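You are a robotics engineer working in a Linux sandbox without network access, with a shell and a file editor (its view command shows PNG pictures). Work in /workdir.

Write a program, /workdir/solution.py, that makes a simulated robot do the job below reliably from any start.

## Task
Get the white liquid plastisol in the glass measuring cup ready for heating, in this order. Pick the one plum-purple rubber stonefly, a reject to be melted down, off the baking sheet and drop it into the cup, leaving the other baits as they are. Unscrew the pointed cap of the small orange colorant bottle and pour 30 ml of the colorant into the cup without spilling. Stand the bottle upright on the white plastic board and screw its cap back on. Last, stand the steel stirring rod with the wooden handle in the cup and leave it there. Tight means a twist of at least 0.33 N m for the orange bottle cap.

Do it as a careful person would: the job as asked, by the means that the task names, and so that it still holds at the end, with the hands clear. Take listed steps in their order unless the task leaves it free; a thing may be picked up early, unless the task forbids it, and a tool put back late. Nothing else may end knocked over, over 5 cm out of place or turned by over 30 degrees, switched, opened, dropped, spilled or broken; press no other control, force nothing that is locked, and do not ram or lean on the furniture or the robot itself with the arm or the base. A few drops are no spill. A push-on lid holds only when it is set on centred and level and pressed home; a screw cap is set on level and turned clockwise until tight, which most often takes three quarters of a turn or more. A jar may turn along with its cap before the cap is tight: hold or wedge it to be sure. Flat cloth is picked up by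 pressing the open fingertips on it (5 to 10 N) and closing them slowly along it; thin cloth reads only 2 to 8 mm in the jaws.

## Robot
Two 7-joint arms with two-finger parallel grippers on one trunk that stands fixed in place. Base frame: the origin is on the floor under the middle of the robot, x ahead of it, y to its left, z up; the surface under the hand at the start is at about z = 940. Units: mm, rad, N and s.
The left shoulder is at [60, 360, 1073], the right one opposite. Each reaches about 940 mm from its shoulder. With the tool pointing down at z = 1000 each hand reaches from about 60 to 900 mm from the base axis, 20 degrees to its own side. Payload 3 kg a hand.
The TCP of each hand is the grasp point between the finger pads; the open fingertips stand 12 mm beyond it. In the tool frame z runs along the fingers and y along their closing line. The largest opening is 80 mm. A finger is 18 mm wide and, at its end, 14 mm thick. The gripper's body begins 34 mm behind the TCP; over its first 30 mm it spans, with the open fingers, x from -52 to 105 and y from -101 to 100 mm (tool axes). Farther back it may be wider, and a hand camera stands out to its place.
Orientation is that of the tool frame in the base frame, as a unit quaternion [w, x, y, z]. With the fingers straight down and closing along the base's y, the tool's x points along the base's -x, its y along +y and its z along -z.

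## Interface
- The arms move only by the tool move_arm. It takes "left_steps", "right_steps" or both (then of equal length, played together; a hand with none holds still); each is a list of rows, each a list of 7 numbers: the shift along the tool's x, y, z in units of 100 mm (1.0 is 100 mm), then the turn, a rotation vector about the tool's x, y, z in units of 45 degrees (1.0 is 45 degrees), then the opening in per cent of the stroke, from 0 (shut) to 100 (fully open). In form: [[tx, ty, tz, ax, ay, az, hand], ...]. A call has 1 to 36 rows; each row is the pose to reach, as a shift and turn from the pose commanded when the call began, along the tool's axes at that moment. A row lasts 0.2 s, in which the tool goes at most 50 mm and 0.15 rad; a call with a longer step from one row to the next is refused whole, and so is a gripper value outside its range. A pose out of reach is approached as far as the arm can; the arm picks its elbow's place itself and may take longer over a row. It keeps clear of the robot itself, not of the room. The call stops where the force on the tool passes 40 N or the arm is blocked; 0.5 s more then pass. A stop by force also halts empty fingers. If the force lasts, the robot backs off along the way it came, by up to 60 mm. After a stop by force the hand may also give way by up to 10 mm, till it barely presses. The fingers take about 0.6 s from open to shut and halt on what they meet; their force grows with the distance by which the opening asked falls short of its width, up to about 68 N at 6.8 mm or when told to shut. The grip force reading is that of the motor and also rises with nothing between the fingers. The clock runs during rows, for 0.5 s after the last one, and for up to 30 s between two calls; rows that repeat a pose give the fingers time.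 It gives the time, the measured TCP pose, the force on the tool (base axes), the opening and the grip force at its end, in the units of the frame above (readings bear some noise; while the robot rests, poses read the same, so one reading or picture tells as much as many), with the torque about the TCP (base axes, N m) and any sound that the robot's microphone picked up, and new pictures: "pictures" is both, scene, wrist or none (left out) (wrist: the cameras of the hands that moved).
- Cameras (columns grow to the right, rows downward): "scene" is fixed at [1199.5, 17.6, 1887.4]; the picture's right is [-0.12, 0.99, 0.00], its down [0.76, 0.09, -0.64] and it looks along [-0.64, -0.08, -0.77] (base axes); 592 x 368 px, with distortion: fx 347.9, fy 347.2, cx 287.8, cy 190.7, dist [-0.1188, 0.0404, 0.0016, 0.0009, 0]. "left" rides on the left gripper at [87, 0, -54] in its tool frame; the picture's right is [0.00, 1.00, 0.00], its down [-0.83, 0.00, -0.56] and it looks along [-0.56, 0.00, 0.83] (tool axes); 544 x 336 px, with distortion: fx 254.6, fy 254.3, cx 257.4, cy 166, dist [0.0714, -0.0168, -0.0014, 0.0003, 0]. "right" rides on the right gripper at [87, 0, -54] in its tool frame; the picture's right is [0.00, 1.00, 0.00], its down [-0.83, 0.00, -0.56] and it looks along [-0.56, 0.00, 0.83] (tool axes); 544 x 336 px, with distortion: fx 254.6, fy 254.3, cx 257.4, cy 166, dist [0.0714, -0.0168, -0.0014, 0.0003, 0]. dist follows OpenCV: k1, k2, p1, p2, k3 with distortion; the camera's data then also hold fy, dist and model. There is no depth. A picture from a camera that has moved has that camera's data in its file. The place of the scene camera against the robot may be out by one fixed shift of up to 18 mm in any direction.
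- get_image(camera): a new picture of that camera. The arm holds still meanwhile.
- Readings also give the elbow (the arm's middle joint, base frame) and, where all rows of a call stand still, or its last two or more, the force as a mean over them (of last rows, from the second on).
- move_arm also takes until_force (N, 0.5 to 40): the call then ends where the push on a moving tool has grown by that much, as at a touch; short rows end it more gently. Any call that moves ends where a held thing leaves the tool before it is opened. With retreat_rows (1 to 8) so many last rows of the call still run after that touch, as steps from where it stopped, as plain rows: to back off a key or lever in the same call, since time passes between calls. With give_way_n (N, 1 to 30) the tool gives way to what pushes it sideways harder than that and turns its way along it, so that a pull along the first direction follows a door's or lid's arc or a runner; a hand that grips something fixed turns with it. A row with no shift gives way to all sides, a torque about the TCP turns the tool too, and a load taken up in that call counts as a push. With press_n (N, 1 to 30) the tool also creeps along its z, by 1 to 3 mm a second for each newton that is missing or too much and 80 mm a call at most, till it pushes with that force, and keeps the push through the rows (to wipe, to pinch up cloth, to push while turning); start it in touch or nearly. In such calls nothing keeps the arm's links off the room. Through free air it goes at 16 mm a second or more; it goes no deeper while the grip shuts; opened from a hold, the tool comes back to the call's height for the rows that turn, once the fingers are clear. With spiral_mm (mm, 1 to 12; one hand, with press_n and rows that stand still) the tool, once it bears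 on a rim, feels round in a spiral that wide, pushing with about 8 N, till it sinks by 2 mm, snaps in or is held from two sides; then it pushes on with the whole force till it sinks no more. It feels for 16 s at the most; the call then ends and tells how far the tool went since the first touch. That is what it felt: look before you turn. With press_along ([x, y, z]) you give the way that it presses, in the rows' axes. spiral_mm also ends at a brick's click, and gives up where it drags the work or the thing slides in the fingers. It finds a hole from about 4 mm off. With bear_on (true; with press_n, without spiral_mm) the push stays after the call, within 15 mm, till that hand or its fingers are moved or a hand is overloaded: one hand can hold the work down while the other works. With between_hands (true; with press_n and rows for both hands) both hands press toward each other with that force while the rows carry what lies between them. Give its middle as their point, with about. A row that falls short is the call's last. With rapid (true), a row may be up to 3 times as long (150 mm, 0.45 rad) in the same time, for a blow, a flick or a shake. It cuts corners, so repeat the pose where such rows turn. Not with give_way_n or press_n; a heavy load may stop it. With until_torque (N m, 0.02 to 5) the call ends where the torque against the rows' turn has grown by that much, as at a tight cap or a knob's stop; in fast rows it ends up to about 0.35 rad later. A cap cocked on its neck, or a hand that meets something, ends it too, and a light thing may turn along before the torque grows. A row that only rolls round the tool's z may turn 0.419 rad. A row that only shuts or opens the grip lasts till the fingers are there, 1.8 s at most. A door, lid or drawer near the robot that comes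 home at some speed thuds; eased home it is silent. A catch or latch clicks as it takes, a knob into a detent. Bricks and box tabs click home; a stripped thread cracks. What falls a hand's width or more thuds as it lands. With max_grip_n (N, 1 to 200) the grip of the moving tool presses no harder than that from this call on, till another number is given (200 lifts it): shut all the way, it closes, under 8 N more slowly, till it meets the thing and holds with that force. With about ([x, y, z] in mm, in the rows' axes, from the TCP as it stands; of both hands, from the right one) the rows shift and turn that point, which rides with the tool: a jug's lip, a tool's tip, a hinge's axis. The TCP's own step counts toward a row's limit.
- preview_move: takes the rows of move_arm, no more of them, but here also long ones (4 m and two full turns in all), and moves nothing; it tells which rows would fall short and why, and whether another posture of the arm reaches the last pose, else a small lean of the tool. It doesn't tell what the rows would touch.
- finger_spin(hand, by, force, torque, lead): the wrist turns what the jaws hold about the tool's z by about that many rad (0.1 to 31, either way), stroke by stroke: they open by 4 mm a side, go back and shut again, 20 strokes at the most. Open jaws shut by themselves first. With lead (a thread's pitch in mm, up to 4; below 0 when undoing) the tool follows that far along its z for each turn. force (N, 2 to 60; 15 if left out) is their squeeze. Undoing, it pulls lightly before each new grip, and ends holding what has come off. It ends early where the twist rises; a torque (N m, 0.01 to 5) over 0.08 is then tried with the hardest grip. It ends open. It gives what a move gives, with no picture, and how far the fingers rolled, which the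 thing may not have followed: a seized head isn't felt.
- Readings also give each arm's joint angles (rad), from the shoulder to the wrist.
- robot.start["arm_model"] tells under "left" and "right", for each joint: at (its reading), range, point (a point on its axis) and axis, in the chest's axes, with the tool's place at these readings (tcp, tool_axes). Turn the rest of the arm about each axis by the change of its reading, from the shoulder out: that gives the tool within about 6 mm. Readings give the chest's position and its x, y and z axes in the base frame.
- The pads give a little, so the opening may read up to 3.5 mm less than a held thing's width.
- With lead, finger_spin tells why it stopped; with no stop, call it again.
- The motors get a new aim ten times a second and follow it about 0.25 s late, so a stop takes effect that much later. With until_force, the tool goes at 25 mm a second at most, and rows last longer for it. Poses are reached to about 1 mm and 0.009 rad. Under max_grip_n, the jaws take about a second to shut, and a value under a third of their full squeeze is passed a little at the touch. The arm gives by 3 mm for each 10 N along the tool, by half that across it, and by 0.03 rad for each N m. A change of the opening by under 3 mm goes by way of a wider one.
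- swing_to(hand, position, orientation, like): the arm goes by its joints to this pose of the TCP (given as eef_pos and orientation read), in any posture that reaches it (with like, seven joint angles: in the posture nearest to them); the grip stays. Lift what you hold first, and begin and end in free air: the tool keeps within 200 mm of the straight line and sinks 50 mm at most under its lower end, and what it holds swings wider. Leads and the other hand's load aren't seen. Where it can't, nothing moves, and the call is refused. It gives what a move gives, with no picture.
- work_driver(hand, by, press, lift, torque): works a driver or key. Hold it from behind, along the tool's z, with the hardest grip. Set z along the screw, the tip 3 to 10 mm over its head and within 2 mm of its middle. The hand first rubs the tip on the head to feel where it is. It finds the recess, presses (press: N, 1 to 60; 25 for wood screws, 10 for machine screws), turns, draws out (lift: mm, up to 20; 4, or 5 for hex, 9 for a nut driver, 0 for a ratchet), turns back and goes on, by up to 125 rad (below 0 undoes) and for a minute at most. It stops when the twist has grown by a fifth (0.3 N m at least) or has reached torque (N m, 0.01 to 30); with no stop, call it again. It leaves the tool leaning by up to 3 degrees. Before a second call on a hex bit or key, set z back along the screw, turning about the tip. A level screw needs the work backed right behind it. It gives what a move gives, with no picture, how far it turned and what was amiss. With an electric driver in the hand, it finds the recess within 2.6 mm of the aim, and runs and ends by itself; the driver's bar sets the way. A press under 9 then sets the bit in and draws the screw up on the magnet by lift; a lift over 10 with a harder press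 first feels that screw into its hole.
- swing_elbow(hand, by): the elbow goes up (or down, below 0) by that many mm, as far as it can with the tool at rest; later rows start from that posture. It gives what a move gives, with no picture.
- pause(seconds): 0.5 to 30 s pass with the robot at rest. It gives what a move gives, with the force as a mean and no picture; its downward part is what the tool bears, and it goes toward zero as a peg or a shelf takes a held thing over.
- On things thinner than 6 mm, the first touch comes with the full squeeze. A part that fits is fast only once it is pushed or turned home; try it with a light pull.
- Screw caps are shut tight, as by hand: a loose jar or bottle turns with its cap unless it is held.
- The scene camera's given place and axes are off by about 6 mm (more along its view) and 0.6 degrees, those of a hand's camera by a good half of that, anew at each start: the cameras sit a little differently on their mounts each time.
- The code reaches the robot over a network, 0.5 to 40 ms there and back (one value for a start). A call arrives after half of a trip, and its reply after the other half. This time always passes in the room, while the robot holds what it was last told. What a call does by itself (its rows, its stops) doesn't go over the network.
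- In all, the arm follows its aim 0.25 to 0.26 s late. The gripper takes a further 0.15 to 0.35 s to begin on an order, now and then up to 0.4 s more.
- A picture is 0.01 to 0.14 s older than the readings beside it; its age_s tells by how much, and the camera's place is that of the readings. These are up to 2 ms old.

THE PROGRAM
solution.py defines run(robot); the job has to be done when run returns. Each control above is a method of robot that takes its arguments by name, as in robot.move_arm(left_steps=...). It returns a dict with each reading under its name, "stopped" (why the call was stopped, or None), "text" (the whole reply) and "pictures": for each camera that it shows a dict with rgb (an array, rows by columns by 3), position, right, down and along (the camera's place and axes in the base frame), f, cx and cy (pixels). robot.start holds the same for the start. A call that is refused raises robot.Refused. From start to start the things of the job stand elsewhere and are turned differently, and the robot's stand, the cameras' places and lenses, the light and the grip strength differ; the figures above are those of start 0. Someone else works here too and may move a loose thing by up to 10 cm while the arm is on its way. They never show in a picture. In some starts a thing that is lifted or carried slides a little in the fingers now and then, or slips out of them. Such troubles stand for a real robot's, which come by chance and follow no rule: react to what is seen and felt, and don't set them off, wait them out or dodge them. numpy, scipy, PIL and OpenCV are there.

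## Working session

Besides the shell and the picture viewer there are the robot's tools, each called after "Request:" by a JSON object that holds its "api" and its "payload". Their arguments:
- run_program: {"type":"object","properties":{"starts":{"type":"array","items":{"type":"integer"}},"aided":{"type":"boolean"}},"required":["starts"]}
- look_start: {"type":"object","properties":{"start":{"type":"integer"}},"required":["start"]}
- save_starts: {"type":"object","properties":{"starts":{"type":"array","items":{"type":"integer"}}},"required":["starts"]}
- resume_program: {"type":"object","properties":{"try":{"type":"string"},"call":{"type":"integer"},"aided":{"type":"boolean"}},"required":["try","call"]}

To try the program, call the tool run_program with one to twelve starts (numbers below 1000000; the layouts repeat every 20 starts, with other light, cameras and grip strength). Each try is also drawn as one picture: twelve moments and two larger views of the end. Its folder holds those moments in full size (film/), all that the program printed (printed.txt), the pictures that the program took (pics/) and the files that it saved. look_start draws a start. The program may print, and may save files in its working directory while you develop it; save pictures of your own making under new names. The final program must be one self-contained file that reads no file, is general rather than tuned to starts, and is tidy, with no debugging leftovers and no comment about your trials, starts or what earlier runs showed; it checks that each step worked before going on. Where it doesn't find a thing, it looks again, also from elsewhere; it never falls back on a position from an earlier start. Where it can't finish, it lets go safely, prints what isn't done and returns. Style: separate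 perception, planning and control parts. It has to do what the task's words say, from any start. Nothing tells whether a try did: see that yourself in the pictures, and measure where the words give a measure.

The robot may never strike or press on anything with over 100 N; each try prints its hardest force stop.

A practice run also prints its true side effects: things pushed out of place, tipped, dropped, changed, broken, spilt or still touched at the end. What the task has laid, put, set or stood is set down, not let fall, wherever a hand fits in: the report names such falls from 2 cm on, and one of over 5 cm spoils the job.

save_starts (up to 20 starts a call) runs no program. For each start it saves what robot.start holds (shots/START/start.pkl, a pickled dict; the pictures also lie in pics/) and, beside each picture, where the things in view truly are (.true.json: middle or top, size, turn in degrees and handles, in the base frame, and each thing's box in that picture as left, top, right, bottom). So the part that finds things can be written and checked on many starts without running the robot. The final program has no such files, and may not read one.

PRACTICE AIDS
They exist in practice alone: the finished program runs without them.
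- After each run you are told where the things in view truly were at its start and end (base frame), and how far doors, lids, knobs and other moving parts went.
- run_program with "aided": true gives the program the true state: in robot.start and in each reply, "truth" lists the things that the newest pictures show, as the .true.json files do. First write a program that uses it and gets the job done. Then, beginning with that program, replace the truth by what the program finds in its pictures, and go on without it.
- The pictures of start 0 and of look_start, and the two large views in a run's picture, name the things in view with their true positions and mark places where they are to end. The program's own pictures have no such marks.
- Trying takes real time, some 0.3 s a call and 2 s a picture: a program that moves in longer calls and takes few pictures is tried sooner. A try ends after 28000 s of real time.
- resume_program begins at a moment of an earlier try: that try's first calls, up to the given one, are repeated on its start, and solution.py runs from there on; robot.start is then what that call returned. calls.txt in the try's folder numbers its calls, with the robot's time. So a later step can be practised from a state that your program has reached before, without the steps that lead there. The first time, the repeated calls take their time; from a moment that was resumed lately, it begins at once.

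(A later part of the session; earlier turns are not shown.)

```bash
cd /workdir; cat src/p2_plan.py
```

```text
# ========================================= Planning =========================================

TRAVEL_Z = TABLE_Z + 195.0      # a hand that points down clears all things from this height on
HANDOVER_Z = TABLE_Z + 195.0    # the height at which the left hand takes the bottle from the right
BALL_SLACK = 7.0        # the balls that cover an arm are generous and may overlap an obstacle by this much
BODY_GRIP, CAP_GRIP = 57.0, 131.0       # where the bottle is held, above its base
FLY_OPENING, TURNING_OPENING, ROD_OPENING, CAP_OPENING, WIDE_OPEN = 26.0, 32.0, 34.0, 48.0, 80.0
READY_PITCH, STEEPEST_PITCH = 75.0, 107.0       # degrees from upright: nothing runs out of the bottle yet; it runs fully
POUR_PER_ROW, POUR_LAG = 2.93, 2.5      # ml that run in each row of steep tipping, and that a pour falls short of it


@dataclass
class Pose:
    """A pose of the TCP. At yaw 0 and tilt 0 the fingers point down and close along y; tilt raises the camera."""
    position: np.ndarray
    yaw: float
    tilt: float = 0.0

    @property
    def axes(self):
        return turned([0, 0, self.yaw]) @ np.diag([-1.0, 1.0, -1.0]) @ turned([0, self.tilt, 0])

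    @classmethod
    def placing(cls, in_tool, point, yaw, tilt):
        """The pose that brings a point which rides with the tool to the given point."""
        return cls(point - cls(point, yaw, tilt).axes @ in_tool, yaw, tilt)

    def point(self, in_tool):
        return self.position + np.asarray(in_tool, float) @ self.axes.T

    def moved(self, shift):
        return Pose(self.position + shift, self.yaw, self.tilt)

    def shifted(self, in_tool):
        return Pose(self.point(in_tool), self.yaw, self.tilt)

    def at(self, z):
        return Pose(at_height(self.position, z), self.yaw, self.tilt)

    def towards(self, other, share):
        return Pose(self.position + share * (other.position - self.position),
                    self.yaw + share * (other.yaw - self.yaw), self.tilt + share * (other.tilt - self.tilt))


def camera_pose(place, yaw, tilt):
    return Pose.placing(CAMERA_IN_TOOL, np.asarray(place, float), yaw, tilt)


class ArmModel:
    """Kinematics and rough shape of one arm."""

    def __init__(self, start, side):
        model, chest = start["arm_model"][side], np.array(start["chest position"], float)
        self.side, self.mirror = side, 1 if side == "left" else -1
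        self.zero = np.array(model["at"], float)
        self.low, self.high = np.array(model["range"], float).T
        self.points, self.tcp = np.array(model["point"]) + chest, np.array(model["tcp"]) + chest
        self.directions = np.array(model["axis"]) / np.linalg.norm(model["axis"], axis=1, keepdims=True)
        self.tool_axes = np.array(model["tool_axes"], float).T

    def outward(self, point):
        """The bearing of a point from the shoulder."""
        return bearing(point - self.points[0])

    def unwound(self, yaw, point):
        """The same yaw, by whole turns nearest to the middle of the wrist's range."""
        middle = self.outward(point) + self.mirror * (self.low[6] + self.high[6]) / 2
        return middle + wrap(yaw - middle)

    def chain(self, joints):
        """TCP, tool axes, and a point and the direction of each joint's axis."""
        turn, shift, points, directions = np.eye(3), np.zeros(3), [], []
        for point, direction, angle in zip(self.points, self.directions, joints - self.zero):
            points.append(turn @ point + shift)
            directions.append(turn @ direction)
            step = cv2.Rodrigues(directions[-1] * angle)[0]
            turn, shift = step @ turn, step @ (shift - points[-1]) + points[-1]
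        return turn @ self.tcp + shift, turn @ self.tool_axes, np.array(points), np.array(directions)

    def solve(self, pose, joints=None, margin=0.08):
        """Joint angles for the pose, near the given ones or else with the elbow up; None if out of reach."""
        if joints is None:
            outward = self.outward(pose.position)
            joints = [-self.mirror * outward, 0.3, 0.0, 1.6, 0.0, 1.4, self.mirror * (pose.yaw - outward)]
        joints, axes = np.clip(joints, self.low + margin, self.high - margin), pose.axes
        for _ in range(40):
            tcp, tool_axes, points, directions = self.chain(joints)
            error = np.r_[(pose.position - tcp) / 300, cv2.Rodrigues(axes @ tool_axes.T)[0].ravel()]
            if np.abs(error).max() < 1e-3:
                return joints
            jacobian = np.vstack([np.cross(directions, tcp - points).T / 300, directions.T])
            step = jacobian.T @ np.linalg.solve(jacobian @ jacobian.T + 1e-3 * np.eye(6), error)
            joints = np.clip(joints + step * min(1.0, 0.4 / np.abs(step).max()), self.low + margin, self.high - margin)
        return None

    def reaches(self, poses, joints=None):
        """Whether the arm can pass through the poses one after the other."""
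        for pose in poses:
            joints = self.solve(pose, joints)
            if joints is None:
                return False
        return True

    def link_balls(self, joints):
        """Balls (x, y, z, radius) that cover wrist and forearm."""
        _, _, points, directions = self.chain(joints)
        wrist, side, back = points[4], -self.mirror * directions[5], self.mirror * directions[4]
        balls = [((wrist + points[6]) / 2, 50), (points[3], 75)]
        balls += [(wrist + out * side + length * back, radius) for out, length, radius in (
            (0, 0, 56), (80, 0, 56), (88, 55, 40), (80, 110, 36), (45, 165, 48), (0, 215, 58), (0, 270, 58), (0, 330, 60))]
        return np.array([[*centre, radius] for centre, radius in balls])


def hand_balls(pose, gap):
    """Balls (x, y, z, radius) that cover fingers, gripper body, camera and last link."""
    finger = (7, 4, 9), (9, -8, 11), (14, -22, 13)
    balls = [(0, side * (gap / 2 + y), z, radius) for side in (-1, 1) for y, z, radius in finger]
    balls += [(x, y, z, 16) for x in (-13, 13) for y in np.linspace(-86, 86, 11) for z in (-50, -68, -86)]
    balls += [(-33, 0, -54, 22), (87, 0, -58, 24), (55, 0, -75, 14), (0, -62, -122, 28), (0, 70, -112, 24)]
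    balls += [(0, 0, z, 44) for z in (-135, -170, -205, -245)]
    balls = np.array(balls, float)
    return np.c_[pose.point(balls[:, :3]), balls[:, 3]]


def swept_balls(model, poses, joints, gap):
    """Balls that cover the arm and its hand in each of the poses."""
    balls = [model.link_balls(joints)]
    for pose in poses:
        solved = model.solve(pose, joints)
        balls += [hand_balls(pose, gap), model.link_balls(joints if solved is None else solved)]
    return np.vstack(balls)


def post(point, radius, height):
    """An obstacle: an upright cylinder on the table."""
    return [point[0], point[1], radius, TABLE_Z + height]


def cup_posts(axis, handle):
    return [post(axis + distance * heading(handle), radius, CUP_HEIGHT)
            for distance, radius in ((0, 56), (-42, 24), (62, 10), (75, 10), (88, 10))]


def clearance(balls, posts):
    posts = np.array(posts, float).reshape(-1, 1, 4)
    beside = np.linalg.norm(balls[:, :2] - posts[..., :2], axis=2) - posts[..., 2]
    above = balls[:, 2] - posts[..., 3]
    gaps = np.hypot(np.maximum(beside, 0), np.maximum(above, 0)) + np.minimum(np.maximum(beside, above), 0)
    return float(np.min(gaps - balls[:, 3], initial=np.inf))


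def ball_gap(balls, others):
    gaps = np.linalg.norm(balls[:, None, :3] - others[:, :3], axis=2) - balls[:, 3:] - others[:, 3]
    return float(np.min(gaps, initial=np.inf))


def fingertips(pose, gap):
    return pose.point([[0, side * (gap / 2 + 7), 12] for side in (-1, 1)])


def plan_look_down(model, place, yaw):
    """Yaw and tilt, near the given yaw, with which the camera looks down from the place and the arm is not stretched."""
    def cost(way):
        joints = model.solve(camera_pose(place, *way))
        return np.inf if joints is None else abs(way[0] - yaw) - 6 * min(joints[3], 1.1) - 4 * way[1]

    yaws = model.outward(place) + model.mirror * deg(np.arange(-150, 91, 30))
    return min(product(yaws, deg([25, 10])), key=cost)


def plan_fly_grip(model, fly, posts):
    """The pose and the opening for gripping the fly, as nearly across its body as the obstacles allow; or None."""
    options, skews = [], deg([0, -10, 10, -20, 20, -32, 32, -45, 45, -60, 60, -75, 75, 90, -90])
    for flip, skew, tilt, shift in product((0, np.pi), skews, deg([0, 15, -15, 25, 35]), (0, -4, 4)):
        yaw, opening = model.unwound(fly.yaw + flip + skew, fly.point), max(FLY_OPENING, 52 * abs(np.sin(skew)))
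        height = 5 + 12 * np.cos(tilt) + 9 * abs(np.sin(tilt))
        pose = Pose(at_height(fly.point + shift * heading(yaw), TABLE_Z + height), yaw, tilt)
        room, twist = clearance(hand_balls(pose, opening), posts), abs(yaw - model.outward(fly.point))
        if room > 0:
            options.append((min(room, 10) - 14 * abs(skew) - 20 * abs(tilt) - 2 * abs(shift) - 0.5 * twist, pose, opening))
    for _, pose, opening in sorted(options, key=lambda option: -option[0]):
        if model.reaches([pose.at(TRAVEL_Z), pose]):
            return pose, opening
    return None


@dataclass
class Stand:
    """Where on the board the bottle and its loose cap are stood."""
    pose: Pose              # the left hand's level pose
    hand_side: int          # +1 or -1: the side to which its wrist is flipped as long as it holds the bottle
    balls: np.ndarray       # cover the left arm and the bottle
    cap_rest: Pose          # the right hand's pose


def board_directions(left, board):
    """Along the board toward the left shoulder, and across it toward the baking sheet."""
    toward = heading(board.yaw) * np.sign(heading(board.yaw) @ (left.points[0] - board.point))
    return toward, np.cross(toward, UP)


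def is_on_board(board, point):
    along, across = (abs((point - board.point) @ heading(board.yaw + turn)) for turn in (0, np.pi / 2))
    return along < BOARD_LENGTH / 2 - BOTTLE_RADIUS and across < BOARD_WIDTH / 2 - BOTTLE_RADIUS


def stand_room(left, pose, joints, board, posts):
    """How far the left arm stays from the obstacles, the board and the sheet's rim when it holds the bottle there."""
    hand, links = hand_balls(pose, WIDE_OPEN), left.link_balls(joints)
    low = np.vstack([hand[(hand[:, :3] - pose.position) @ pose.axes[:, 2] < -100], links])
    beside = np.maximum(BOARD_WIDTH / 2 + 5 - (low[:, :3] - board.point) @ board_directions(left, board)[1], 0)
    to_rim = np.hypot(beside, low[:, 2] - TABLE_Z - SHEET_RIM) - low[:, 3] - 3
    to_board = links[:, 2] - links[:, 3] - board.point[2]
    return min(clearance(np.vstack([hand, links]), posts), to_rim.min(), to_board.min())


def first_free(model, poses, posts, other_balls, margin):
    """The first pose to which the hand can come down with that margin from the obstacles and the other arm; or None."""
    def is_clear(balls):
        return min(clearance(balls, posts), ball_gap(balls, other_balls)) > margin

    for pose in poses:
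        if is_clear(np.vstack([hand_balls(pose.moved(lift * UP), CAP_OPENING) for lift in (0, 40, 80, 120)])):
            joints = model.solve(pose)
            if joints is not None and is_clear(model.link_balls(joints)) and model.reaches([pose.moved(110 * UP)], joints):
                return pose
    return None


def cap_grips(right, cap):
    """Upright poses for gripping the standing cap by its skirt, the better first."""
    yaws = right.outward(cap.point) + deg(sorted(range(-150, 151, 20), key=lambda angle: abs(angle - 120)))
    return [Pose(cap.point + 13 * UP, yaw) for yaw in yaws if cap.side is None]


def leaning_cap_grips(right, cap):
    """Poses for a cap that stands far out, or that lies; a lying one is best taken leaning toward its tip."""
    if cap.side is None:
        return [Pose(cap.point + 15 * UP, right.outward(cap.point) + deg(150), tilt) for tilt in deg([25, 45])]
    point = cap.point + 4 * heading(cap.side) + 19 * UP
    return [Pose(point, right.unwound(cap.side + np.pi, point), tilt) for tilt in deg([-27, -15, 0, 20])]


def cap_rests(right, board):
    """Poses for standing the cap on the board, from its middle outward."""
    spots = level_grid(board.point, 120.0, 20.0, board.yaw)[3:-3].reshape(-1, 3)
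    choices = [cap_grips(right, Cap(spot, None))[:5] for spot in sorted(spots, key=lambda spot: apart(spot, board.point))]
    return [pose for poses in choices if right.reaches([poses[0].at(TRAVEL_Z)]) for pose in poses]


def cap_settings(rest, cap, grip_tilt):
    """Poses at its rest in which the gripped cap is upright, or so nearly that it settles on its skirt."""
    tilt = grip_tilt if cap.side is None else deg(60)
    return [Pose(rest.position, yaw, tilt) for yaw in (rest.yaw, *deg([130, 145, 160, 110, 90]))]


def plan_stand(left, right, board, posts, hand_sides):
    """Where and how the left hand holds the bottle on the board, clear of all else and in the right's reach; or None."""
    toward, inward = board_directions(left, board)
    options, swings, rests = [], deg(np.arange(10, 61, 5)), cap_rests(right, board)
    for hand_side, along, across, swing in product(hand_sides, (100, 85, 58, 30), (-68, -35, 0, 35), swings):
        spot = board.point + along * toward + across * inward
        outward = left.outward(spot)
        pose = Pose(spot + BODY_GRIP * UP, outward + hand_side * (np.pi - swing), np.pi / 2)
        if clearance(hand_balls(pose, WIDE_OPEN), posts) < 0:
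            continue
        joints = left.solve(pose, [-outward, 0.9, 0.0, 1.1, 2.4 * hand_side, 0.6, 0.5 * hand_side], 0.15)
        if joints is None or joints[3] < 0.75:
            continue
        room = stand_room(left, pose, joints, board, posts)
        worth = min(room, 35) + 25 * min(joints[3], 1.2) + 3 * hand_side - 0.08 * abs(across) - 0.3 * max(along - 85, 0)
        if room > -BALL_SLACK:
            options.append((worth + 3 * min(room - 5, 0), pose, hand_side, joints))
    for _, pose, hand_side, joints in sorted(options, key=lambda option: -option[0]):
        over = at_height(pose.position, HANDOVER_Z + CAP_GRIP - BODY_GRIP + 35)
        if right.reaches([Pose(over, right.unwound(pose.yaw, over))]):
            bottle = [(*pose.point([height - BODY_GRIP, 0, 0]), BOTTLE_RADIUS) for height in range(20, 111, 15)]
            balls = np.vstack([swept_balls(left, [pose], joints, 2 * BOTTLE_RADIUS), bottle])
            cap_rest = first_free(right, rests, posts, balls, 18.0) or first_free(right, rests, posts, balls, 9.0)
            if cap_rest is not None:
                return Stand(pose, hand_side, balls, cap_rest)
    return None


def plan_level_wait(left, hand_side):
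    """A pose high over the table, and its joint angles, in which the left hand is already level."""
    place = np.array([640.0, 150.0, TABLE_Z + 330])
    pose = Pose(place, left.outward(place) + hand_side * deg(145), np.pi / 2)
    return pose, left.solve(pose, [-left.outward(place), 0.4, 0.0, 1.6, 2.4 * hand_side, 0.6, 0.5 * hand_side])


def pour_pose(cup, yaw, pitch, base, axis):
    """The pose that has the held bottle (base, axis in tool axes) tipped by pitch, its lip over the cup's middle."""
    tilt = np.pi / 2 - pitch + np.arctan2(axis[2], axis[0])
    lip = base + MOUTH_HEIGHT * axis + MOUTH_RADIUS * np.cross(axis, [0, 1, 0])
    pose = Pose.placing(lip, cup, yaw, tilt)
    lowest = min(pose.point(base + height * axis)[2] for height in (0, 100)) - BOTTLE_RADIUS * np.sin(pitch)
    return pose.moved((TABLE_Z + CUP_HEIGHT + 20 - lowest) * UP)


def plan_tipping(volume):
    """The bottle's pitch in degrees, row by row, that pours so many ml. Tipped steeply, it runs at an even rate."""
    start, rate = 92.5, 7.0
    middle = (volume + POUR_LAG) / POUR_PER_ROW / 2 + (start - READY_PITCH) / rate
    rows = np.arange(1, np.ceil(2 * middle) + 2)
    return np.clip(READY_PITCH + rate * (middle - np.abs(rows - middle)), READY_PITCH, STEEPEST_PITCH)


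def plan_gauge(right, cup, handle, posts, left_balls):
    """A pose in which the right camera sees the liquid from the side while the left hand pours, or None."""
    best, most = None, -np.inf
    for side, distance in product(deg(np.arange(-130, 21, 10)), (200, 230)):
        place = cup + distance * heading(side) + (LIQUID_HEIGHT + 75) * UP
        pose = camera_pose(place, right.unwound(side + np.pi, place), deg(-35))
        joints = right.solve(pose)
        if joints is None or joints[3] > 2.55 or joints[5] < 0.6:
            continue
        balls = np.vstack([hand_balls(pose, 0), hand_balls(pose.moved(100 * UP), 0), right.link_balls(joints)])
        room = min(clearance(balls, posts), ball_gap(balls, left_balls) - 15)
        worth = min(room, 20) + 30 * min(abs(wrap(side - handle)), deg(50)) - 0.2 * distance - 3 * abs(side - deg(-60))
        if room > 5 and worth > most:
            best, most = pose, worth
    return best


def rod_path(cup, yaw, rod, grip):
    """Poses of the hand that has gripped the rod: high over the cup, just over it, deep in it, and leaning near the rim."""
    tip = (at_height(rod.point + ROD_STEEL * heading(rod.yaw), TABLE_Z + 4) - grip.position) @ grip.axes
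    butt = (at_height(rod.point - ROD_HANDLE * heading(rod.yaw), TABLE_Z + ROD_AXIS_HEIGHT) - grip.position) @ grip.axes
    upright = np.pi / 2 + np.arctan2(butt[2] - tip[2], butt[0] - tip[0])
    stages = (0, CUP_HEIGHT + 45, 25), (0, CUP_HEIGHT + 10, 15), (8, CUP_FLOOR + 36, 17), (20, CUP_FLOOR + 12, 29)
    return [Pose.placing(tip, cup + offset * heading(yaw) + height * UP, yaw, upright - deg(lean))
            for offset, height, lean in stages]


def plan_rod_entry(model, cup, handle, rod, grip):
    """The path on which the gripped rod goes into the cup, or None."""
    for swing in deg([95, 80, 104, 60, 45, -80]):
        yaw = model.outward(cup) + model.mirror * swing
        path = rod_path(cup, yaw, rod, grip)
        if abs(wrap(yaw - handle)) > deg(24) and model.reaches([Pose(path[0].position, yaw)] + path):
            return path
    return None


def rod_grip(model, rod, ahead, flip=0.0, tilt=0.0):
    """The pose for gripping the lying rod so far ahead of the joint of handle and steel."""
    point = at_height(rod.point + ahead * heading(rod.yaw), TABLE_Z + 15)
    return Pose(point, model.unwound(rod.yaw + flip, point), tilt)


def rod_room(grip, posts):
    return min(clearance(hand_balls(grip.moved(lift * UP), ROD_OPENING), posts) for lift in (0, 25, 50, 75))


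def clearest_rod_grip(model, rod, ways, posts, free_table):
    """Of the ways (cost, ahead, flip, tilt) to grip the rod, the best with room for the hand; or None."""
    options = []
    for cost, *way in ways:
        grip = rod_grip(model, rod, *way)
        room, for_fingers = rod_room(grip, posts), free_table(fingertips(grip, ROD_OPENING)).min()
        if room >= 0:
            options.append((cost - min(room, 15) - 0.5 * min(for_fingers, 12), grip, way))
    for _, grip, way in sorted(options, key=lambda option: option[0]):
        if model.reaches([grip.at(TRAVEL_Z), grip]):
            return way
    return None


HANDLE_WAYS = [(0.15 * abs(back - 42) + 10 * abs(tilt - deg(8)), -back, 0.0, -tilt)
               for back, tilt in product((42, 32, 52, 60, 22), deg([8, 0, 15, 22]))]
SHIFTING_WAYS = [(0.03 * abs(ahead - 60) + 0.1 * flip + 15 * abs(tilt), ahead, flip, tilt)
                 for ahead, flip, tilt in product((-62, -45, -25, *range(20, 141, 15)), (0.0, np.pi), deg([0, 22, -22]))]


def plan_rod_place(model, rod, way, posts, free_table):
    """Where the rod, gripped in that way, can be laid so that its handle is free; or None."""
    def room(pose):
        return min(clearance(hand_balls(pose, ROD_OPENING), posts), free_table(fingertips(pose, ROD_OPENING)).min() - 5)

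    options, grip, joints = [], rod_grip(model, rod, *way), level_grid(rod.point, 420.0, 20.0).reshape(-1, 3)
    for yaw in deg(np.arange(-180, 180, 20)):
        line = np.arange(-ROD_HANDLE, ROD_STEEL + 1, 10.0)[:, None] * heading(yaw)
        margins = free_table(joints[:, None] + line).min(axis=1)
        for joint, margin in zip(joints[margins > 12], margins[margins > 12]):
            laid = Lying(joint, yaw)
            grips = rod_grip(model, laid, *way), rod_grip(model, laid, -42)
            least = min(margin, *map(room, grips))
            if least > 5:
                cost = 3 * abs(grips[0].yaw - grip.yaw) + 0.02 * apart(joint, rod.point) - min(least, 30)
                options.append((cost, laid, grips))
    for _, laid, grips in sorted(options, key=lambda option: option[0])[:40]:
        if all(model.reaches([pose.at(TRAVEL_Z), pose]) for pose in grips):
            return laid
    return None
```

```bash
cd /workdir; sed -n 1,340p src/p4_job.py
```

```text
# ========================================== The job ==========================================

# Where each camera looks from to search the work top: its place, and the hand's yaw and tilt in degrees.
VIEWPOINTS = {
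    "left": [((400, 170, 1330), 0, 25), ((520, 200, 1300), 75, 25),
             ((600, 230, 1270), 0, 5), ((560, 260, 1290), -80, 20)],
    "right": [((430, -175, 1330), 0, 25), ((500, -230, 1300), 90, 25),
              ((620, -250, 1310), 0, 5), ((560, -180, 1290), -70, 20)],
}
SEARCH_STEPS = [(0, 0, 0), (0, 0, 80), (0, 110, 40), (110, 0, 40), (0, -110, 40), (-110, 0, 40)]
LOOK_Z = TABLE_Z + 288.0
COLORANT_ML, CAP_TORQUE = 30.0, 0.5
LEVEL_TRUST = 0.7       # the weight of the level seen in the cup against what the pouring time should give


def persist(step, tries=4):
    """Run the step, again after a setback."""
    for attempt in range(tries):
        try:
            return step()
        except Setback as setback:
            if attempt == tries - 1:
                raise
            print(f"Trying again: {setback}.")


class Job:
    """The steps of the job and what is known of the things."""

    def __init__(self, robot):
        self.rig = Rig(robot)
        self.left, self.right = Hand(self.rig, "left"), Hand(self.rig, "right")
        self.cup = self.cup_handle = self.board = self.tub = self.stand = None
        self.fly = self.bottle = self.cap = self.rod = None
        self.survey_views, self.snags = {}, []

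    def other(self, hand):
        return self.right if hand is self.left else self.left

    def obstacles(self, with_bottle=True):
        posts = cup_posts(self.cup, self.cup_handle)
        if self.tub is not None:
            posts.append(post(self.tub, TUB_RADIUS, TUB_HEIGHT))
        if with_bottle:
            posts.append(post(self.bottle, BOTTLE_RADIUS, self.bottle[2] - TABLE_Z + BOTTLE_HEIGHT))
        return posts

    def let_go(self):
        """Set down whatever the hands hold, and take them out of the way."""
        left, right = self.left, self.right
        steps = [right.park, left.set_down, left.park, right.set_down, right.park]
        if right.rest is None:
            steps.insert(0, lambda: right.release(CAP_OPENING))
        for step in steps:
            try:
                step()
            except Setback as setback:
                print(f"While letting go: {setback}.")

    # ---- Looking ----

    @staticmethod
    def views(hand, near):
        """Views down from the place near, if there is one, and from round it; then from the viewpoints."""
        for step in SEARCH_STEPS if near is not None else ():
            place = np.clip(near + step, [330, -450, LOOK_Z], [720, 450, LOOK_Z + 140])
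            if hand.model.solve(camera_pose(place, *plan_look_down(hand.model, place, hand.pose.yaw))) is not None:
                yield hand.look_down(place)
        for place, yaw, tilt in VIEWPOINTS[hand.side]:
            yield hand.look_from(place, deg(yaw), deg(tilt))

    def search(self, name, find, hands, near=None):
        """What find makes of the first new view that shows the thing, and that view."""
        for hand in hands:
            if len(hands) > 1:
                self.other(hand).park()
            for view in self.views(hand, near):
                found = find(view)
                if found is not None:
                    return found, view
        raise Setback(f"{name} is not to be seen")

    def recall(self, name, find, side, order):
        """What find makes of the survey's views, or else of new ones."""
        for index in order:
            found = find(self.survey_views[side][index])
            if found is not None:
                return found
        hand = self.left if side == "left" else self.right
        found, _ = self.search(name, find, (hand, self.other(hand)))
        self.other(hand).park()
        return found

    def survey(self):
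        """Calibrate both hand cameras and find the things that the arms must keep clear of."""
        for hand in (self.right, self.left):
            self.other(hand).park()
            hand.opening = 0.0
            views = list(self.views(hand, None))
            error = find_mount_error(views)
            hand.mount_error = np.zeros(6) if error is None else error
            for view in views:
                view.correct(hand.mount_error)
            self.survey_views[hand.side] = views
        tubs = (find_tub(self.survey_views["left"][index]) for index in (2, 3, 1))
        self.tub = next((axis for axis in tubs if axis is not None), None)
        self.board = self.recall("the board", find_board, "right", (2, 0, 1, 3))
        self.bottle = self.recall("the bottle", find_bottle, "right", (0, 1, 3))
        self.right.park()
        sightings = [find_cup(view) for views in self.survey_views.values() for view in views[:2]]
        self.cup = max(sightings, key=lambda found: found[1])[0]
        self.measure_cup()

    def measure_cup(self, height=320.0):
        """Find the cup's axis and handle from straight above; returns the view."""
        for _ in range(4):
            view = self.left.look_down(self.cup + height * UP)
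            axis = clear_cup(view, self.cup, 160.0)
            if axis is not None and apart(axis, self.cup) < 35:
                self.cup, self.cup_handle = axis, find_cup_handle(view, axis)
                return view
            if axis is None:
                axis, _ = self.search("the cup", clear_cup, (self.left,))
            self.cup = axis
        raise Setback("the cup is not to be seen from above")

    def follow_cup(self, pose_over_cup):
        """Bring the left hand to its pose over the cup, wherever the cup now stands; returns the view from there."""
        hand = self.left
        for _ in range(4):
            pose = pose_over_cup()
            hand.reach(pose, speed=110.0, turn_speed=0.3)
            view = hand.look()
            if shows_cup_at(view, self.cup):
                return view
            sightings = []
            for side in (-70, 70):
                hand.move(pose.moved(side * pose.axes[:, 1] + 70 * UP), speed=110.0, slack=40.0)
                sightings.append(find_cup(hand.look(), self.cup, 140.0))
            axis, quality = max(sightings, key=lambda found: found[1])
            if quality < 0.55:
                break
            self.cup = axis
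        raise Setback("the cup is not under the hand")

    # ---- The stonefly ----

    def drop_fly(self):
        self.fly = self.recall("the plum stonefly", self.find_fly, "left", (2, 1, 0, 3))
        persist(self.carry_fly, 6)

    def find_fly(self, view):
        return find_fly(view, self.cup)

    def carry_fly(self):
        hand = self.left
        hand.set_down()
        hand.park()
        grip = self.hover_over_fly()
        if hand.pinch(grip, 20.0, sounding=9.0) is None:
            self.snags += [post(point, 1.0, SHEET_RIM) for point in fingertips(grip, hand.gap)]
            raise Setback("the fingers came down on something beside the stonefly")
        hand.move(hand.pose.moved(30 * UP), speed=100.0)
        if not shows_fly_in_fingers(hand.look()):
            raise Setback("the stonefly is not in the fingers")
        self.measure_cup()
        yaw = hand.pose.yaw
        if not shows_fly_in_fingers(self.follow_cup(lambda: Pose(self.cup + (CUP_HEIGHT + 40) * UP, yaw))):
            raise Setback("the stonefly has slipped out of the fingers")
        if hand.feel(hand.pose.at(TABLE_Z + CUP_HEIGHT - 25 + hand.gap / 2), speed=25.0):
            raise Setback("the hand met the cup")
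        hand.grip(max(FLY_OPENING, hand.gap + 10))
        if shows_fly_in_fingers(self.measure_cup()):
            raise Setback("the stonefly clings to the fingers")
        hand.rest = None

    def hover_over_fly(self):
        """Bring the open fingers close over the fly, following it if it lies elsewhere; returns the grip."""
        hand, clutter, settled = self.left, [], False
        for _ in range(7):
            plan = plan_fly_grip(hand.model, self.fly, self.obstacles() + self.snags + clutter)
            if plan is None:
                raise Setback("there is no room to grip the stonefly")
            grip, hand.opening = plan
            hand.hover(grip.moved(45 * UP))
            if settled:
                return grip
            view = hand.look()
            seen = self.find_fly(view)
            if seen is None:
                seen, _ = self.search("the plum stonefly", self.find_fly, (hand,), at_height(self.fly.point, LOOK_Z))
                settled = apart(seen.point, self.fly.point) < 6
            else:
                settled = apart(seen.point, self.fly.point) < 2.5 and abs(np.sin(seen.yaw - self.fly.yaw)) < 0.2
                clutter = [post(point, 1.0, 12.0) for point in find_clutter(view, seen)]
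            self.fly = seen
        raise Setback("the stonefly cannot be made out steadily")

    # ---- Opening the bottle ----

    def open_bottle(self):
        self.left.park()
        self.choose_stand((1, -1))
        persist(self.hand_bottle_over)
        persist(self.unscrew, 3)
        self.withdraw_bottle()
        persist(self.tidy_cap)

    def choose_stand(self, hand_sides):
        self.board, _ = self.search("the board", find_board, (self.right,), self.board.point + [-60, 10, 400])
        stand = plan_stand(self.left.model, self.right.model, self.board, self.obstacles(with_bottle=False), hand_sides)
        if stand is None:
            raise Setback("the cup leaves the arm no room to stand the bottle on the board")
        self.stand = stand

    def hand_bottle_over(self):
        """The right hand lifts the bottle by its cap, and the left hand takes its body."""
        left, right, hold = self.left, self.right, self.stand.pose.at(HANDOVER_Z)
        left.park()
        right.set_down()
        self.take_bottle_by_cap()
        offer = Pose(hold.position + (CAP_GRIP - BODY_GRIP) * UP, right.model.unwound(hold.yaw - np.pi / 2, hold.position))
        right.move(right.pose.at(offer.position[2]), speed=120.0)
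        right.reach(offer, speed=160.0)
        if not right.holds(2 * CAP_RADIUS):
            raise Setback("the bottle has slipped out of the fingers")
        hold = Pose(right.position - (CAP_GRIP - BODY_GRIP) * UP, hold.yaw, hold.tilt)
        waiting, before = hold.shifted([50, 0, -150]), hold.shifted([0, 0, -70])
        left.swing(*plan_level_wait(left.model, self.stand.hand_side))
        left.opening = WIDE_OPEN
        left.move(waiting)
        left.reach(before, speed=120.0)
        left.reach(hold, speed=70.0)
        left.grip(0.0)
        if not left.holds(2 * BOTTLE_RADIUS):
            left.release(WIDE_OPEN)
            left.move(before, waiting)
            raise Setback("the left hand has not got the bottle")
        left.rest, right.rest = self.stand.pose, None

    def take_bottle_by_cap(self):
        """Find the bottle from two opposite sides, which cancels the camera's error, and grip its cap from above."""
        hand, found = self.right, []
        hand.opening = CAP_OPENING
        for yaw in deg([190, 10, 190, 10, 100]):
            hover = Pose(self.bottle + (BOTTLE_HEIGHT + 26) * UP, yaw)
            hand.move(hover.moved(25 * UP), hover)
            base = find_bottle(hand.look(), self.bottle, 130.0)
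            found = found + [base] if base is not None and apart(base, self.bottle) < 25 else []
            if base is None:
                base, _ = self.search("the bottle", find_bottle, (hand,))
            self.bottle = base
            if len(found) > 1 and apart(found[-1], found[-2]) < 9:
                break
        else:
            raise Setback("the bottle cannot be made out steadily")
        self.bottle = np.mean(found[-2:], axis=0)
        grip = Pose(self.bottle + CAP_GRIP * UP, hand.pose.yaw)
        hand.reach(grip.moved(40 * UP), speed=80.0)
        if hand.feel(grip, speed=25.0):
            raise Setback("the fingers came down on the bottle")
        hand.rest = grip
        hand.grip(0.0)
        if not hand.holds(2 * CAP_RADIUS):
            raise Setback("the fingers have not got the bottle's cap")

    def bottle_in_hand(self):
        """The base and the axis of the bottle in the left hand's axes."""
        hand, base, axis = self.left, np.array([-BODY_GRIP, 0, 0]), np.array([1.0, 0, 0])
        if not hand.holds(2 * BOTTLE_RADIUS):
            raise Setback("the bottle has slipped out of the fingers")
        seen_base, seen_axis, share = find_in_fingers(hand.look(), hand.position, hand.axes, base, axis)
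        if share < 0.35:
            return base, axis
        mouth = seen_base + MOUTH_HEIGHT * seen_axis
        axis = seen_axis if abs(seen_axis[2]) > deg(7) else axis
        return mouth - MOUTH_HEIGHT * axis, axis

    def unscrew(self):
        """Turn the cap off with the right hand, and lift it clear of the neck."""
        hand, self.cap = self.right, self.cap_at_rest()
        hand.grip(CAP_OPENING - 10)
        hand.move(self.turning_pose(hand.position))
        account, _ = hand.spin(-12.0, 40.0, 1.0)
        try:
            if "come off" not in account:
                raise Setback("the cap has not come off")
            hand.opening = 0.0
            hand.move(hand.pose.moved(35 * UP), speed=60.0)
            hand.rest = self.stand.cap_rest
        except Setback:
            if self.cap_is_on_neck():
                raise

    def turning_pose(self, point):
        """The right hand's pose at that point over the bottle, with its camera turned away from the left hand's."""
        return Pose(point, self.right.model.unwound(self.left.pose.yaw, point))

    def cap_is_on_neck(self):
        """Feel for the cap with the right fingers; if it is there, they stay open round it."""
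        left, right = self.left, self.right
        right.rest = None
        right.grip(CAP_OPENING)
        right.rise(left.position[2] + CAP_GRIP - BODY_GRIP + 70)
        base, axis = self.bottle_in_hand()
        on_cap = self.turning_pose(left.pose.point(base + (CAP_GRIP + 1) * axis))
        right.reach(on_cap.moved(40 * UP), on_cap, speed=60.0)
        right.grip(0.0, 8.0)
        found = right.holds(2 * CAP_RADIUS)
        right.grip(CAP_OPENING)
        if not found:
            right.move(on_cap.moved(50 * UP))
        return found

    def bottle_wait(self):
        return plan_level_wait(self.left.model, self.stand.hand_side)[0]

    def withdraw_bottle(self):
        """Take the bottle up and back, out of the right hand's way."""
        high = self.left.pose.at(HANDOVER_Z)
        self.left.move(high, high.shifted([0, 0, -70]), high.shifted([50, 0, -150]), self.bottle_wait(), speed=130.0)

    # ---- The loose cap ----

    def cap_pose(self, poses, beside_bottle):
        """The first of the right hand's poses with room, if need be beside the bottle as it is held on the board."""
        balls = self.stand.balls if beside_bottle else np.zeros((0, 4))
        return first_free(self.right.model, poses, self.obstacles(with_bottle=False), balls, 5.0)

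    def cap_grip(self, beside_bottle):
        """How to grip the cap, or None. Beside the bottle it is taken to be screwed on, so the hand must be upright."""
        upright = cap_grips(self.right.model, self.cap)
        return self.cap_pose(upright if beside_bottle else upright + leaning_cap_grips(self.right.model, self.cap),
                             beside_bottle)

    def cap_at_rest(self):
        return Cap(at_height(self.stand.cap_rest.position, self.board.point[2]), None)

    def search_cap(self):
        return self.search("the cap", find_cap, (self.right,), at_height(self.cap.point, LOOK_Z))[0]
```

```bash
cd /workdir; sed -n 341,680p src/p4_job.py
```

```text
    def tidy_cap(self):
        """See that the cap stands where it can be gripped beside the bottle; if it does not, stand it on its rest."""
        hand, rest = self.right, self.stand.cap_rest
        for _ in range(4):
            hand.set_down()
            self.cap = self.search_cap()
            if self.cap_grip(beside_bottle=True):
                return
            self.take_cap(beside_bottle=False)
            hand.rest = self.cap_pose(cap_settings(rest, self.cap, hand.pose.tilt), beside_bottle=False) or rest
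            self.cap = self.cap_at_rest()
        raise Setback("the cap does not stay upright on the board")

    def take_cap(self, beside_bottle):
        """Bring the open fingers close over the cap, following it if it is elsewhere, and grip it."""
        hand, settled = self.right, False
        hand.opening, hand.rest = CAP_OPENING, None
        for _ in range(6):
            grip = self.cap_grip(beside_bottle)
            if grip is None:
                raise Setback("the cap cannot be gripped where it is")
            hand.hover(grip.moved(60 * UP))
            if settled:
                break
            seen = find_cap(hand.look())
            if seen is None and beside_bottle:
                raise Setback("the cap is not where it was put")
            seen = seen or self.search_cap()
            settled = apart(seen.point, self.cap.point) < 5 and (seen.side is None) == (self.cap.side is None)
            self.cap = seen
        else:
            raise Setback("the cap cannot be made out steadily")
        if hand.pinch(grip, 8.0, sounding=14.0 if self.cap.side is None else 0.0) is not None:
            hand.grip(0.0)
        if not hand.holds(2 * CAP_RADIUS):
            raise Setback("the fingers have not got the cap")

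    # ---- Pouring ----

    def pour(self):
        """Pour most of the colorant, and then what the level in the cup shows to be missing."""
        hand = self.left
        self.stand_by()
        base, axis = self.bottle_in_hand()
        yaw = hand.model.outward(self.cup) + self.stand.hand_side * deg(100)

        def tipped(pitch):
            return pour_pose(self.cup, yaw, deg(pitch), base, axis)

        hand.move(tipped(20).moved(40 * UP), tipped(45), tipped(60), speed=150.0)
        levels, poured = [persist(lambda: self.ready_to_pour(tipped), 3)], 0.0
        for goal in (COLORANT_ML - 10, COLORANT_ML, COLORANT_ML):
            if poured < goal - 3.5:
                self.tip_out(tipped, goal - poured)
                poured = self.gauge_pour(levels, poured, goal)
        self.stand_by()
        hand.move(tipped(60), tipped(45), tipped(20).moved(40 * UP), self.bottle_wait(), speed=150.0)
        if poured < COLORANT_ML - 5:
            raise Setback(f"only {poured:.0f} ml have run out of the bottle")

    def gauge_pour(self, levels, poured, goal):
        """How much has run in all, after a pour that was to bring it from poured to goal; adds to the levels seen."""
        if levels[0] is not None:
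            levels.append(find_level(self.right.look(), self.cup))
            seen, lift = added_volume(levels[0], levels[-1]), ML_PER_MM * (levels[-1].spots - levels[-2].spots)
            if seen is not None and seen > poured + 2:
                print(f"The level in the cup has risen by {seen:.1f} ml in all.")
                return goal + LEVEL_TRUST * (seen - goal)
            if np.isfinite(lift):
                print(f"The spots on the liquid have risen by {lift:.1f} ml more.")
                return goal if lift > 0.25 * (goal - poured) else poured
        print(f"The level in the cup cannot be read; by the pouring time {goal:.0f} ml have run.")
        return goal

    def tip_out(self, tipped, volume):
        hand = self.left
        stop = hand.play([tipped(pitch) for pitch in plan_tipping(volume)])
        if stop:
            hand.move(tipped(READY_PITCH), turn_speed=0.7)
            raise Setback(f"the pouring hand was stopped ({stop})")
        self.rig.call("pause", seconds=2.0)

    def ready_to_pour(self, tipped):
        """Tip the bottle over the cup till it nearly runs; returns the level as the right camera sees it, or None."""
        left, right, level = self.left, self.right, None
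        self.follow_cup(lambda: tipped(READY_PITCH))
        poses = [tipped(pitch) for pitch in (60, READY_PITCH, STEEPEST_PITCH)]
        swept = swept_balls(left.model, poses, left.read("joint angles"), left.gap)
        gauge = plan_gauge(right.model, self.cup, self.cup_handle, self.obstacles(with_bottle=False), swept)
        if gauge is not None:
            try:
                right.opening = 0.0
                right.move(gauge.moved(110 * UP), slack=20.0)
                right.reach(gauge, speed=120.0)
                level = find_level(right.look(), self.cup)
            except Setback:
                self.stand_by()
        if not shows_cup_at(left.look(), self.cup):
            self.stand_by()
            raise Setback("the cup is no longer under the bottle")
        return level

    def stand_by(self):
        """Take the right hand high over the board, away from the cup."""
        self.right.rise(TRAVEL_Z + 60)
        self.right.move(Pose(self.board.point + [-90, -130, 290], deg(20)), slack=60.0)

    # ---- Closing the bottle ----

    def stand_bottle(self):
        hand = self.left
        persist(self.tidy_cap)
        if self.lower_bottle() < self.board.point[2] - 7:
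            self.withdraw_bottle()
            self.choose_stand((self.stand.hand_side,))
            persist(self.tidy_cap)
            self.lower_bottle()
        hand.release(2 * BOTTLE_RADIUS + 6)
        self.rig.call("pause", seconds=1.0)
        hand.grip(0.0, 6.0)
        hand.grip(0.0)
        seen = find_standing_bottle(hand.look(), at_height(hand.position, self.board.point[2]))
        if not hand.holds(2 * BOTTLE_RADIUS):
            raise Setback("the bottle is not standing between the fingers")
        along_pads = heading(hand.pose.yaw)
        depth = 0.0 if seen is None else (seen - hand.position) @ along_pads
        self.bottle = at_height(hand.position + depth * along_pads, self.board.point[2])

    def lower_bottle(self):
        """Lower the bottle upright over its place till it meets something; returns the height of its base."""
        hand, stand = self.left, self.stand.pose
        self.right.park()
        hand.move(stand.at(HANDOVER_Z), speed=150.0)
        base, axis = self.bottle_in_hand()
        standing = Pose.placing(base, at_height(stand.position, self.board.point[2]), stand.yaw,
                                stand.tilt + np.clip(np.arctan2(axis[2], axis[0]), -0.12, 0.12))
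        hand.move(standing.moved(22 * UP), speed=90.0)
        if not hand.feel(standing.moved(-18 * UP), speed=15.0):
            raise Setback("the bottle has not met the board")
        hand.rest = hand.pose
        return hand.pose.point(base)[2]

    def close_bottle(self):
        left, right = self.left, self.right
        persist(self.screw_cap_on, 6)
        right.grip(CAP_OPENING)
        right.move(right.pose.moved(60 * UP), speed=100.0)
        right.park()
        left.release(WIDE_OPEN)
        left.rest = None
        back = left.pose.shifted([40, 0, -8])
        left.move(back, back.at(TRAVEL_Z + 50), speed=100.0)
        left.move(self.bottle_wait())
        left.park()
        persist(self.check_bottle)
        right.park()

    def check_bottle(self):
        """See that the capped bottle stands on the board, and put it back if it has been moved."""
        hand = self.right
        hand.set_down()
        self.bottle, _ = self.search("the capped bottle", lambda view: find_bottle(view, self.bottle, 130.0), (hand,),
                                     self.bottle + [-20, 0, 350])
        if not is_on_board(self.board, self.bottle):
            self.take_bottle_by_cap()
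            self.bottle = at_height(self.stand.pose.position, self.bottle[2])
            hand.rest = Pose(self.bottle + CAP_GRIP * UP, hand.pose.yaw)
            raise Setback("the bottle had been moved off its place")

    def screw_cap_on(self):
        hand = self.right
        if not hand.holds(2 * CAP_RADIUS) and apart(hand.position, self.bottle) < 15 and self.cap_is_on_neck():
            self.unscrew()
        if not hand.holds(2 * CAP_RADIUS):
            self.fetch_cap()
        over = self.turning_pose(self.bottle + (BOTTLE_HEIGHT + 20) * UP)
        hand.rise(over.position[2])
        hand.move(over.moved(40 * UP), over)
        self.seat_cap(over)
        hand.release(TURNING_OPENING)
        hand.rest = None
        self.tighten_cap(Pose(at_height((hand.position + self.bottle) / 2, self.bottle[2] + CAP_GRIP + 2.5), over.yaw))

    def fetch_cap(self):
        """Pick up the cap. If that fails beside the left arm, the bottle makes way till the cap is on its rest again."""
        try:
            persist(lambda: self.take_cap(beside_bottle=True), 2)
        except Setback:
            self.right.set_down()
            self.right.park()
            self.withdraw_bottle()
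            self.stand_bottle()
            raise

    def tighten_cap(self, on_cap):
        """Turn the seated cap till it is tight; a cap that is tight within half a turn is cocked on its neck."""
        hand, total, tight = self.right, 0.0, False
        hand.reach(on_cap.at(hand.position[2]), on_cap, speed=60.0)
        for _ in range(3):
            account, rolled = hand.spin(14.0, 25.0, CAP_TORQUE)
            total, tight = total + rolled, "rose to the torque" in account
            if tight and total >= 3.0:
                return
            hand.grip(TURNING_OPENING)
            hand.reach(on_cap.at(hand.position[2]), on_cap, speed=60.0)
            if tight:
                break
        raise Setback("the cap has not gone on straight and tight")

    def seat_cap(self, over):
        """Feel the height of the mouth with the cap held off centre, then feel the cap down over the neck."""
        hand, lowest = self.right, self.bottle[2] + CAP_GRIP - 8
        beside = over.shifted([0, 6, 0])
        hand.reach(beside.at(self.bottle[2] + CAP_GRIP + 19), speed=60.0)
        if not hand.feel(beside.at(lowest), force=2.0, speed=8.0):
            raise Setback("the cap has not met the bottle")
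        mouth = hand.position[2]
        for x, y in ((0, 0), (4, 0), (-4, 0), (0, 4), (0, -4)):
            aim = over.shifted([x, y, 0])
            hand.move(hand.pose.at(mouth + 3))
            hand.reach(aim.at(mouth + 3))
            hand.feel(aim.at(lowest), force=2.0, speed=8.0)
            if hand.position[2] > mouth - 3:
                hand.spiral(force=5.0, width=4.0)
            if hand.position[2] < mouth - 3:
                return
        raise Setback("the cap does not go over the neck")

    # ---- The rod ----

    def stand_rod(self):
        self.rod = self.recall("the rod", find_rod, "left", (0, 1, 2, 3))
        persist(self.carry_rod, 7)
        self.left.park()

    def carry_rod(self):
        hand = self.left
        hand.set_down()
        hand.park()
        self.measure_cup()
        way = self.choose_rod_grip(HANDLE_WAYS)
        if way is None:
            self.shift_rod()
            way = self.choose_rod_grip(HANDLE_WAYS)
        if way is None:
            raise Setback("there is no room to grip the rod's handle")
        grip = self.take_rod(way)
        hand.rise(TRAVEL_Z + 60)
        persist(lambda: self.lower_rod(grip), 2)
        hand.grip(ROD_OPENING)
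        hand.rest = None
        self.rig.call("pause", seconds=1.0)
        hand.move(hand.pose.shifted([0, 0, -70]), speed=90.0)
        hand.move(Pose(hand.position + 110 * UP, hand.pose.yaw, deg(25)), slack=40.0)
        for offset in ((0, 0, 420), (0, 60, 440), (60, -30, 440)):
            if standing_rod_score(hand.look_down(self.cup + offset), self.cup) > 0.7:
                return
        raise Setback("the rod is not to be seen standing in the cup")

    def choose_rod_grip(self, ways):
        """Find the rod from straight above; returns the best of the ways to grip it, or None."""
        for _ in range(5):
            rod, view = self.search("the rod", find_rod, (self.left,), at_height(self.rod.point, LOOK_Z))
            settled, self.rod = apart(rod.point, self.rod.point) < 25, rod
            if settled:
                return clearest_rod_grip(self.left.model, rod, ways, self.obstacles() + self.snags, find_free_table(view))
        raise Setback("the rod cannot be made out steadily")

    def take_rod(self, way):
        """Grip the lying rod in that way; returns the hand's pose."""
        hand, grip = self.left, rod_grip(self.left.model, self.rod, *way)
        width = ROD_STEEL_WIDTH if way[0] > 0 else ROD_HANDLE_WIDTH
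        hand.rise()
        hand.opening = ROD_OPENING
        hand.move(grip.at(TRAVEL_Z))
        if hand.pinch(grip, 8.0) is None:
            self.snags += [post(point, 20.0, SHEET_RIM) for point in fingertips(grip, ROD_OPENING)]
            raise Setback("the fingers came down on something beside the rod")
        if hand.holds(width):
            hand.grip(0.0)
        if not hand.holds(width):
            raise Setback("the rod is not where it was")
        return hand.pose

    def shift_rod(self):
        """Take the rod wherever there is room for the hand, and lay it where its handle can be gripped."""
        hand = self.left
        free_table = find_free_table(hand.look_down(at_height(0.8 * self.cup + 0.2 * self.board.point, TABLE_Z + 380)))
        way = self.choose_rod_grip(SHIFTING_WAYS)
        laid = None if way is None else plan_rod_place(hand.model, self.rod, way, self.obstacles(), free_table)
        if laid is None:
            raise Setback("there is no room to shift the rod")
        height = self.take_rod(way).position[2]
        self.rod, hand.rest = laid, rod_grip(hand.model, laid, *way).at(height)
        hand.set_down()

    def lower_rod(self, grip):
        """Feel the rod down to the cup's floor; if it meets the rim or the wall first, slide it on at a slant."""
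        hand = self.left
        self.measure_cup(400.0)
        path = plan_rod_entry(hand.model, self.cup, self.cup_handle, self.rod, grip)
        if path is None:
            raise Setback("the arm cannot bring the rod into the cup")
        high, above, inside, leaning = path
        hand.move(Pose(at_height(high.position, TRAVEL_Z + 110), high.yaw), high)
        if not hand.holds(ROD_HANDLE_WIDTH):
            raise Setback("the rod has slipped out of the fingers")
        hand.move(above, speed=100.0)
        hand.feel(inside, leaning, leaning.moved(-25 * UP), force=2.0, speed=25.0)
        for slant in (0.5, -0.5):
            if -6 < hand.position[2] - leaning.position[2] < 40:
                hand.feel(hand.pose.moved(25 * (slant * heading(leaning.yaw) - UP)), force=2.5, speed=15.0)
        if hand.position[2] > leaning.position[2] + 20 or not shows_liquid_round_rod(hand.look()):
            hand.move(hand.pose.moved(15 * UP), above, high, speed=80.0)
            raise Setback("the rod has not gone down into the cup")


def run(robot):
    job = Job(robot)
    steps = [("finding the things", job.survey),
             ("dropping the stonefly into the cup", job.drop_fly),
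             ("unscrewing the cap", job.open_bottle),
             ("pouring the colorant", job.pour),
             ("standing the bottle on the board", job.stand_bottle),
             ("screwing the cap on", job.close_bottle),
             ("standing the rod in the cup", job.stand_rod)]
    for index, (_, step) in enumerate(steps):
        try:
            step()
        except (Setback, ValueError) as trouble:
            job.let_go()
            print(f"Not done: {'; '.join(name for name, _ in steps[index:])}. Reason: {trouble}.")
            return
    print("Done.")
```

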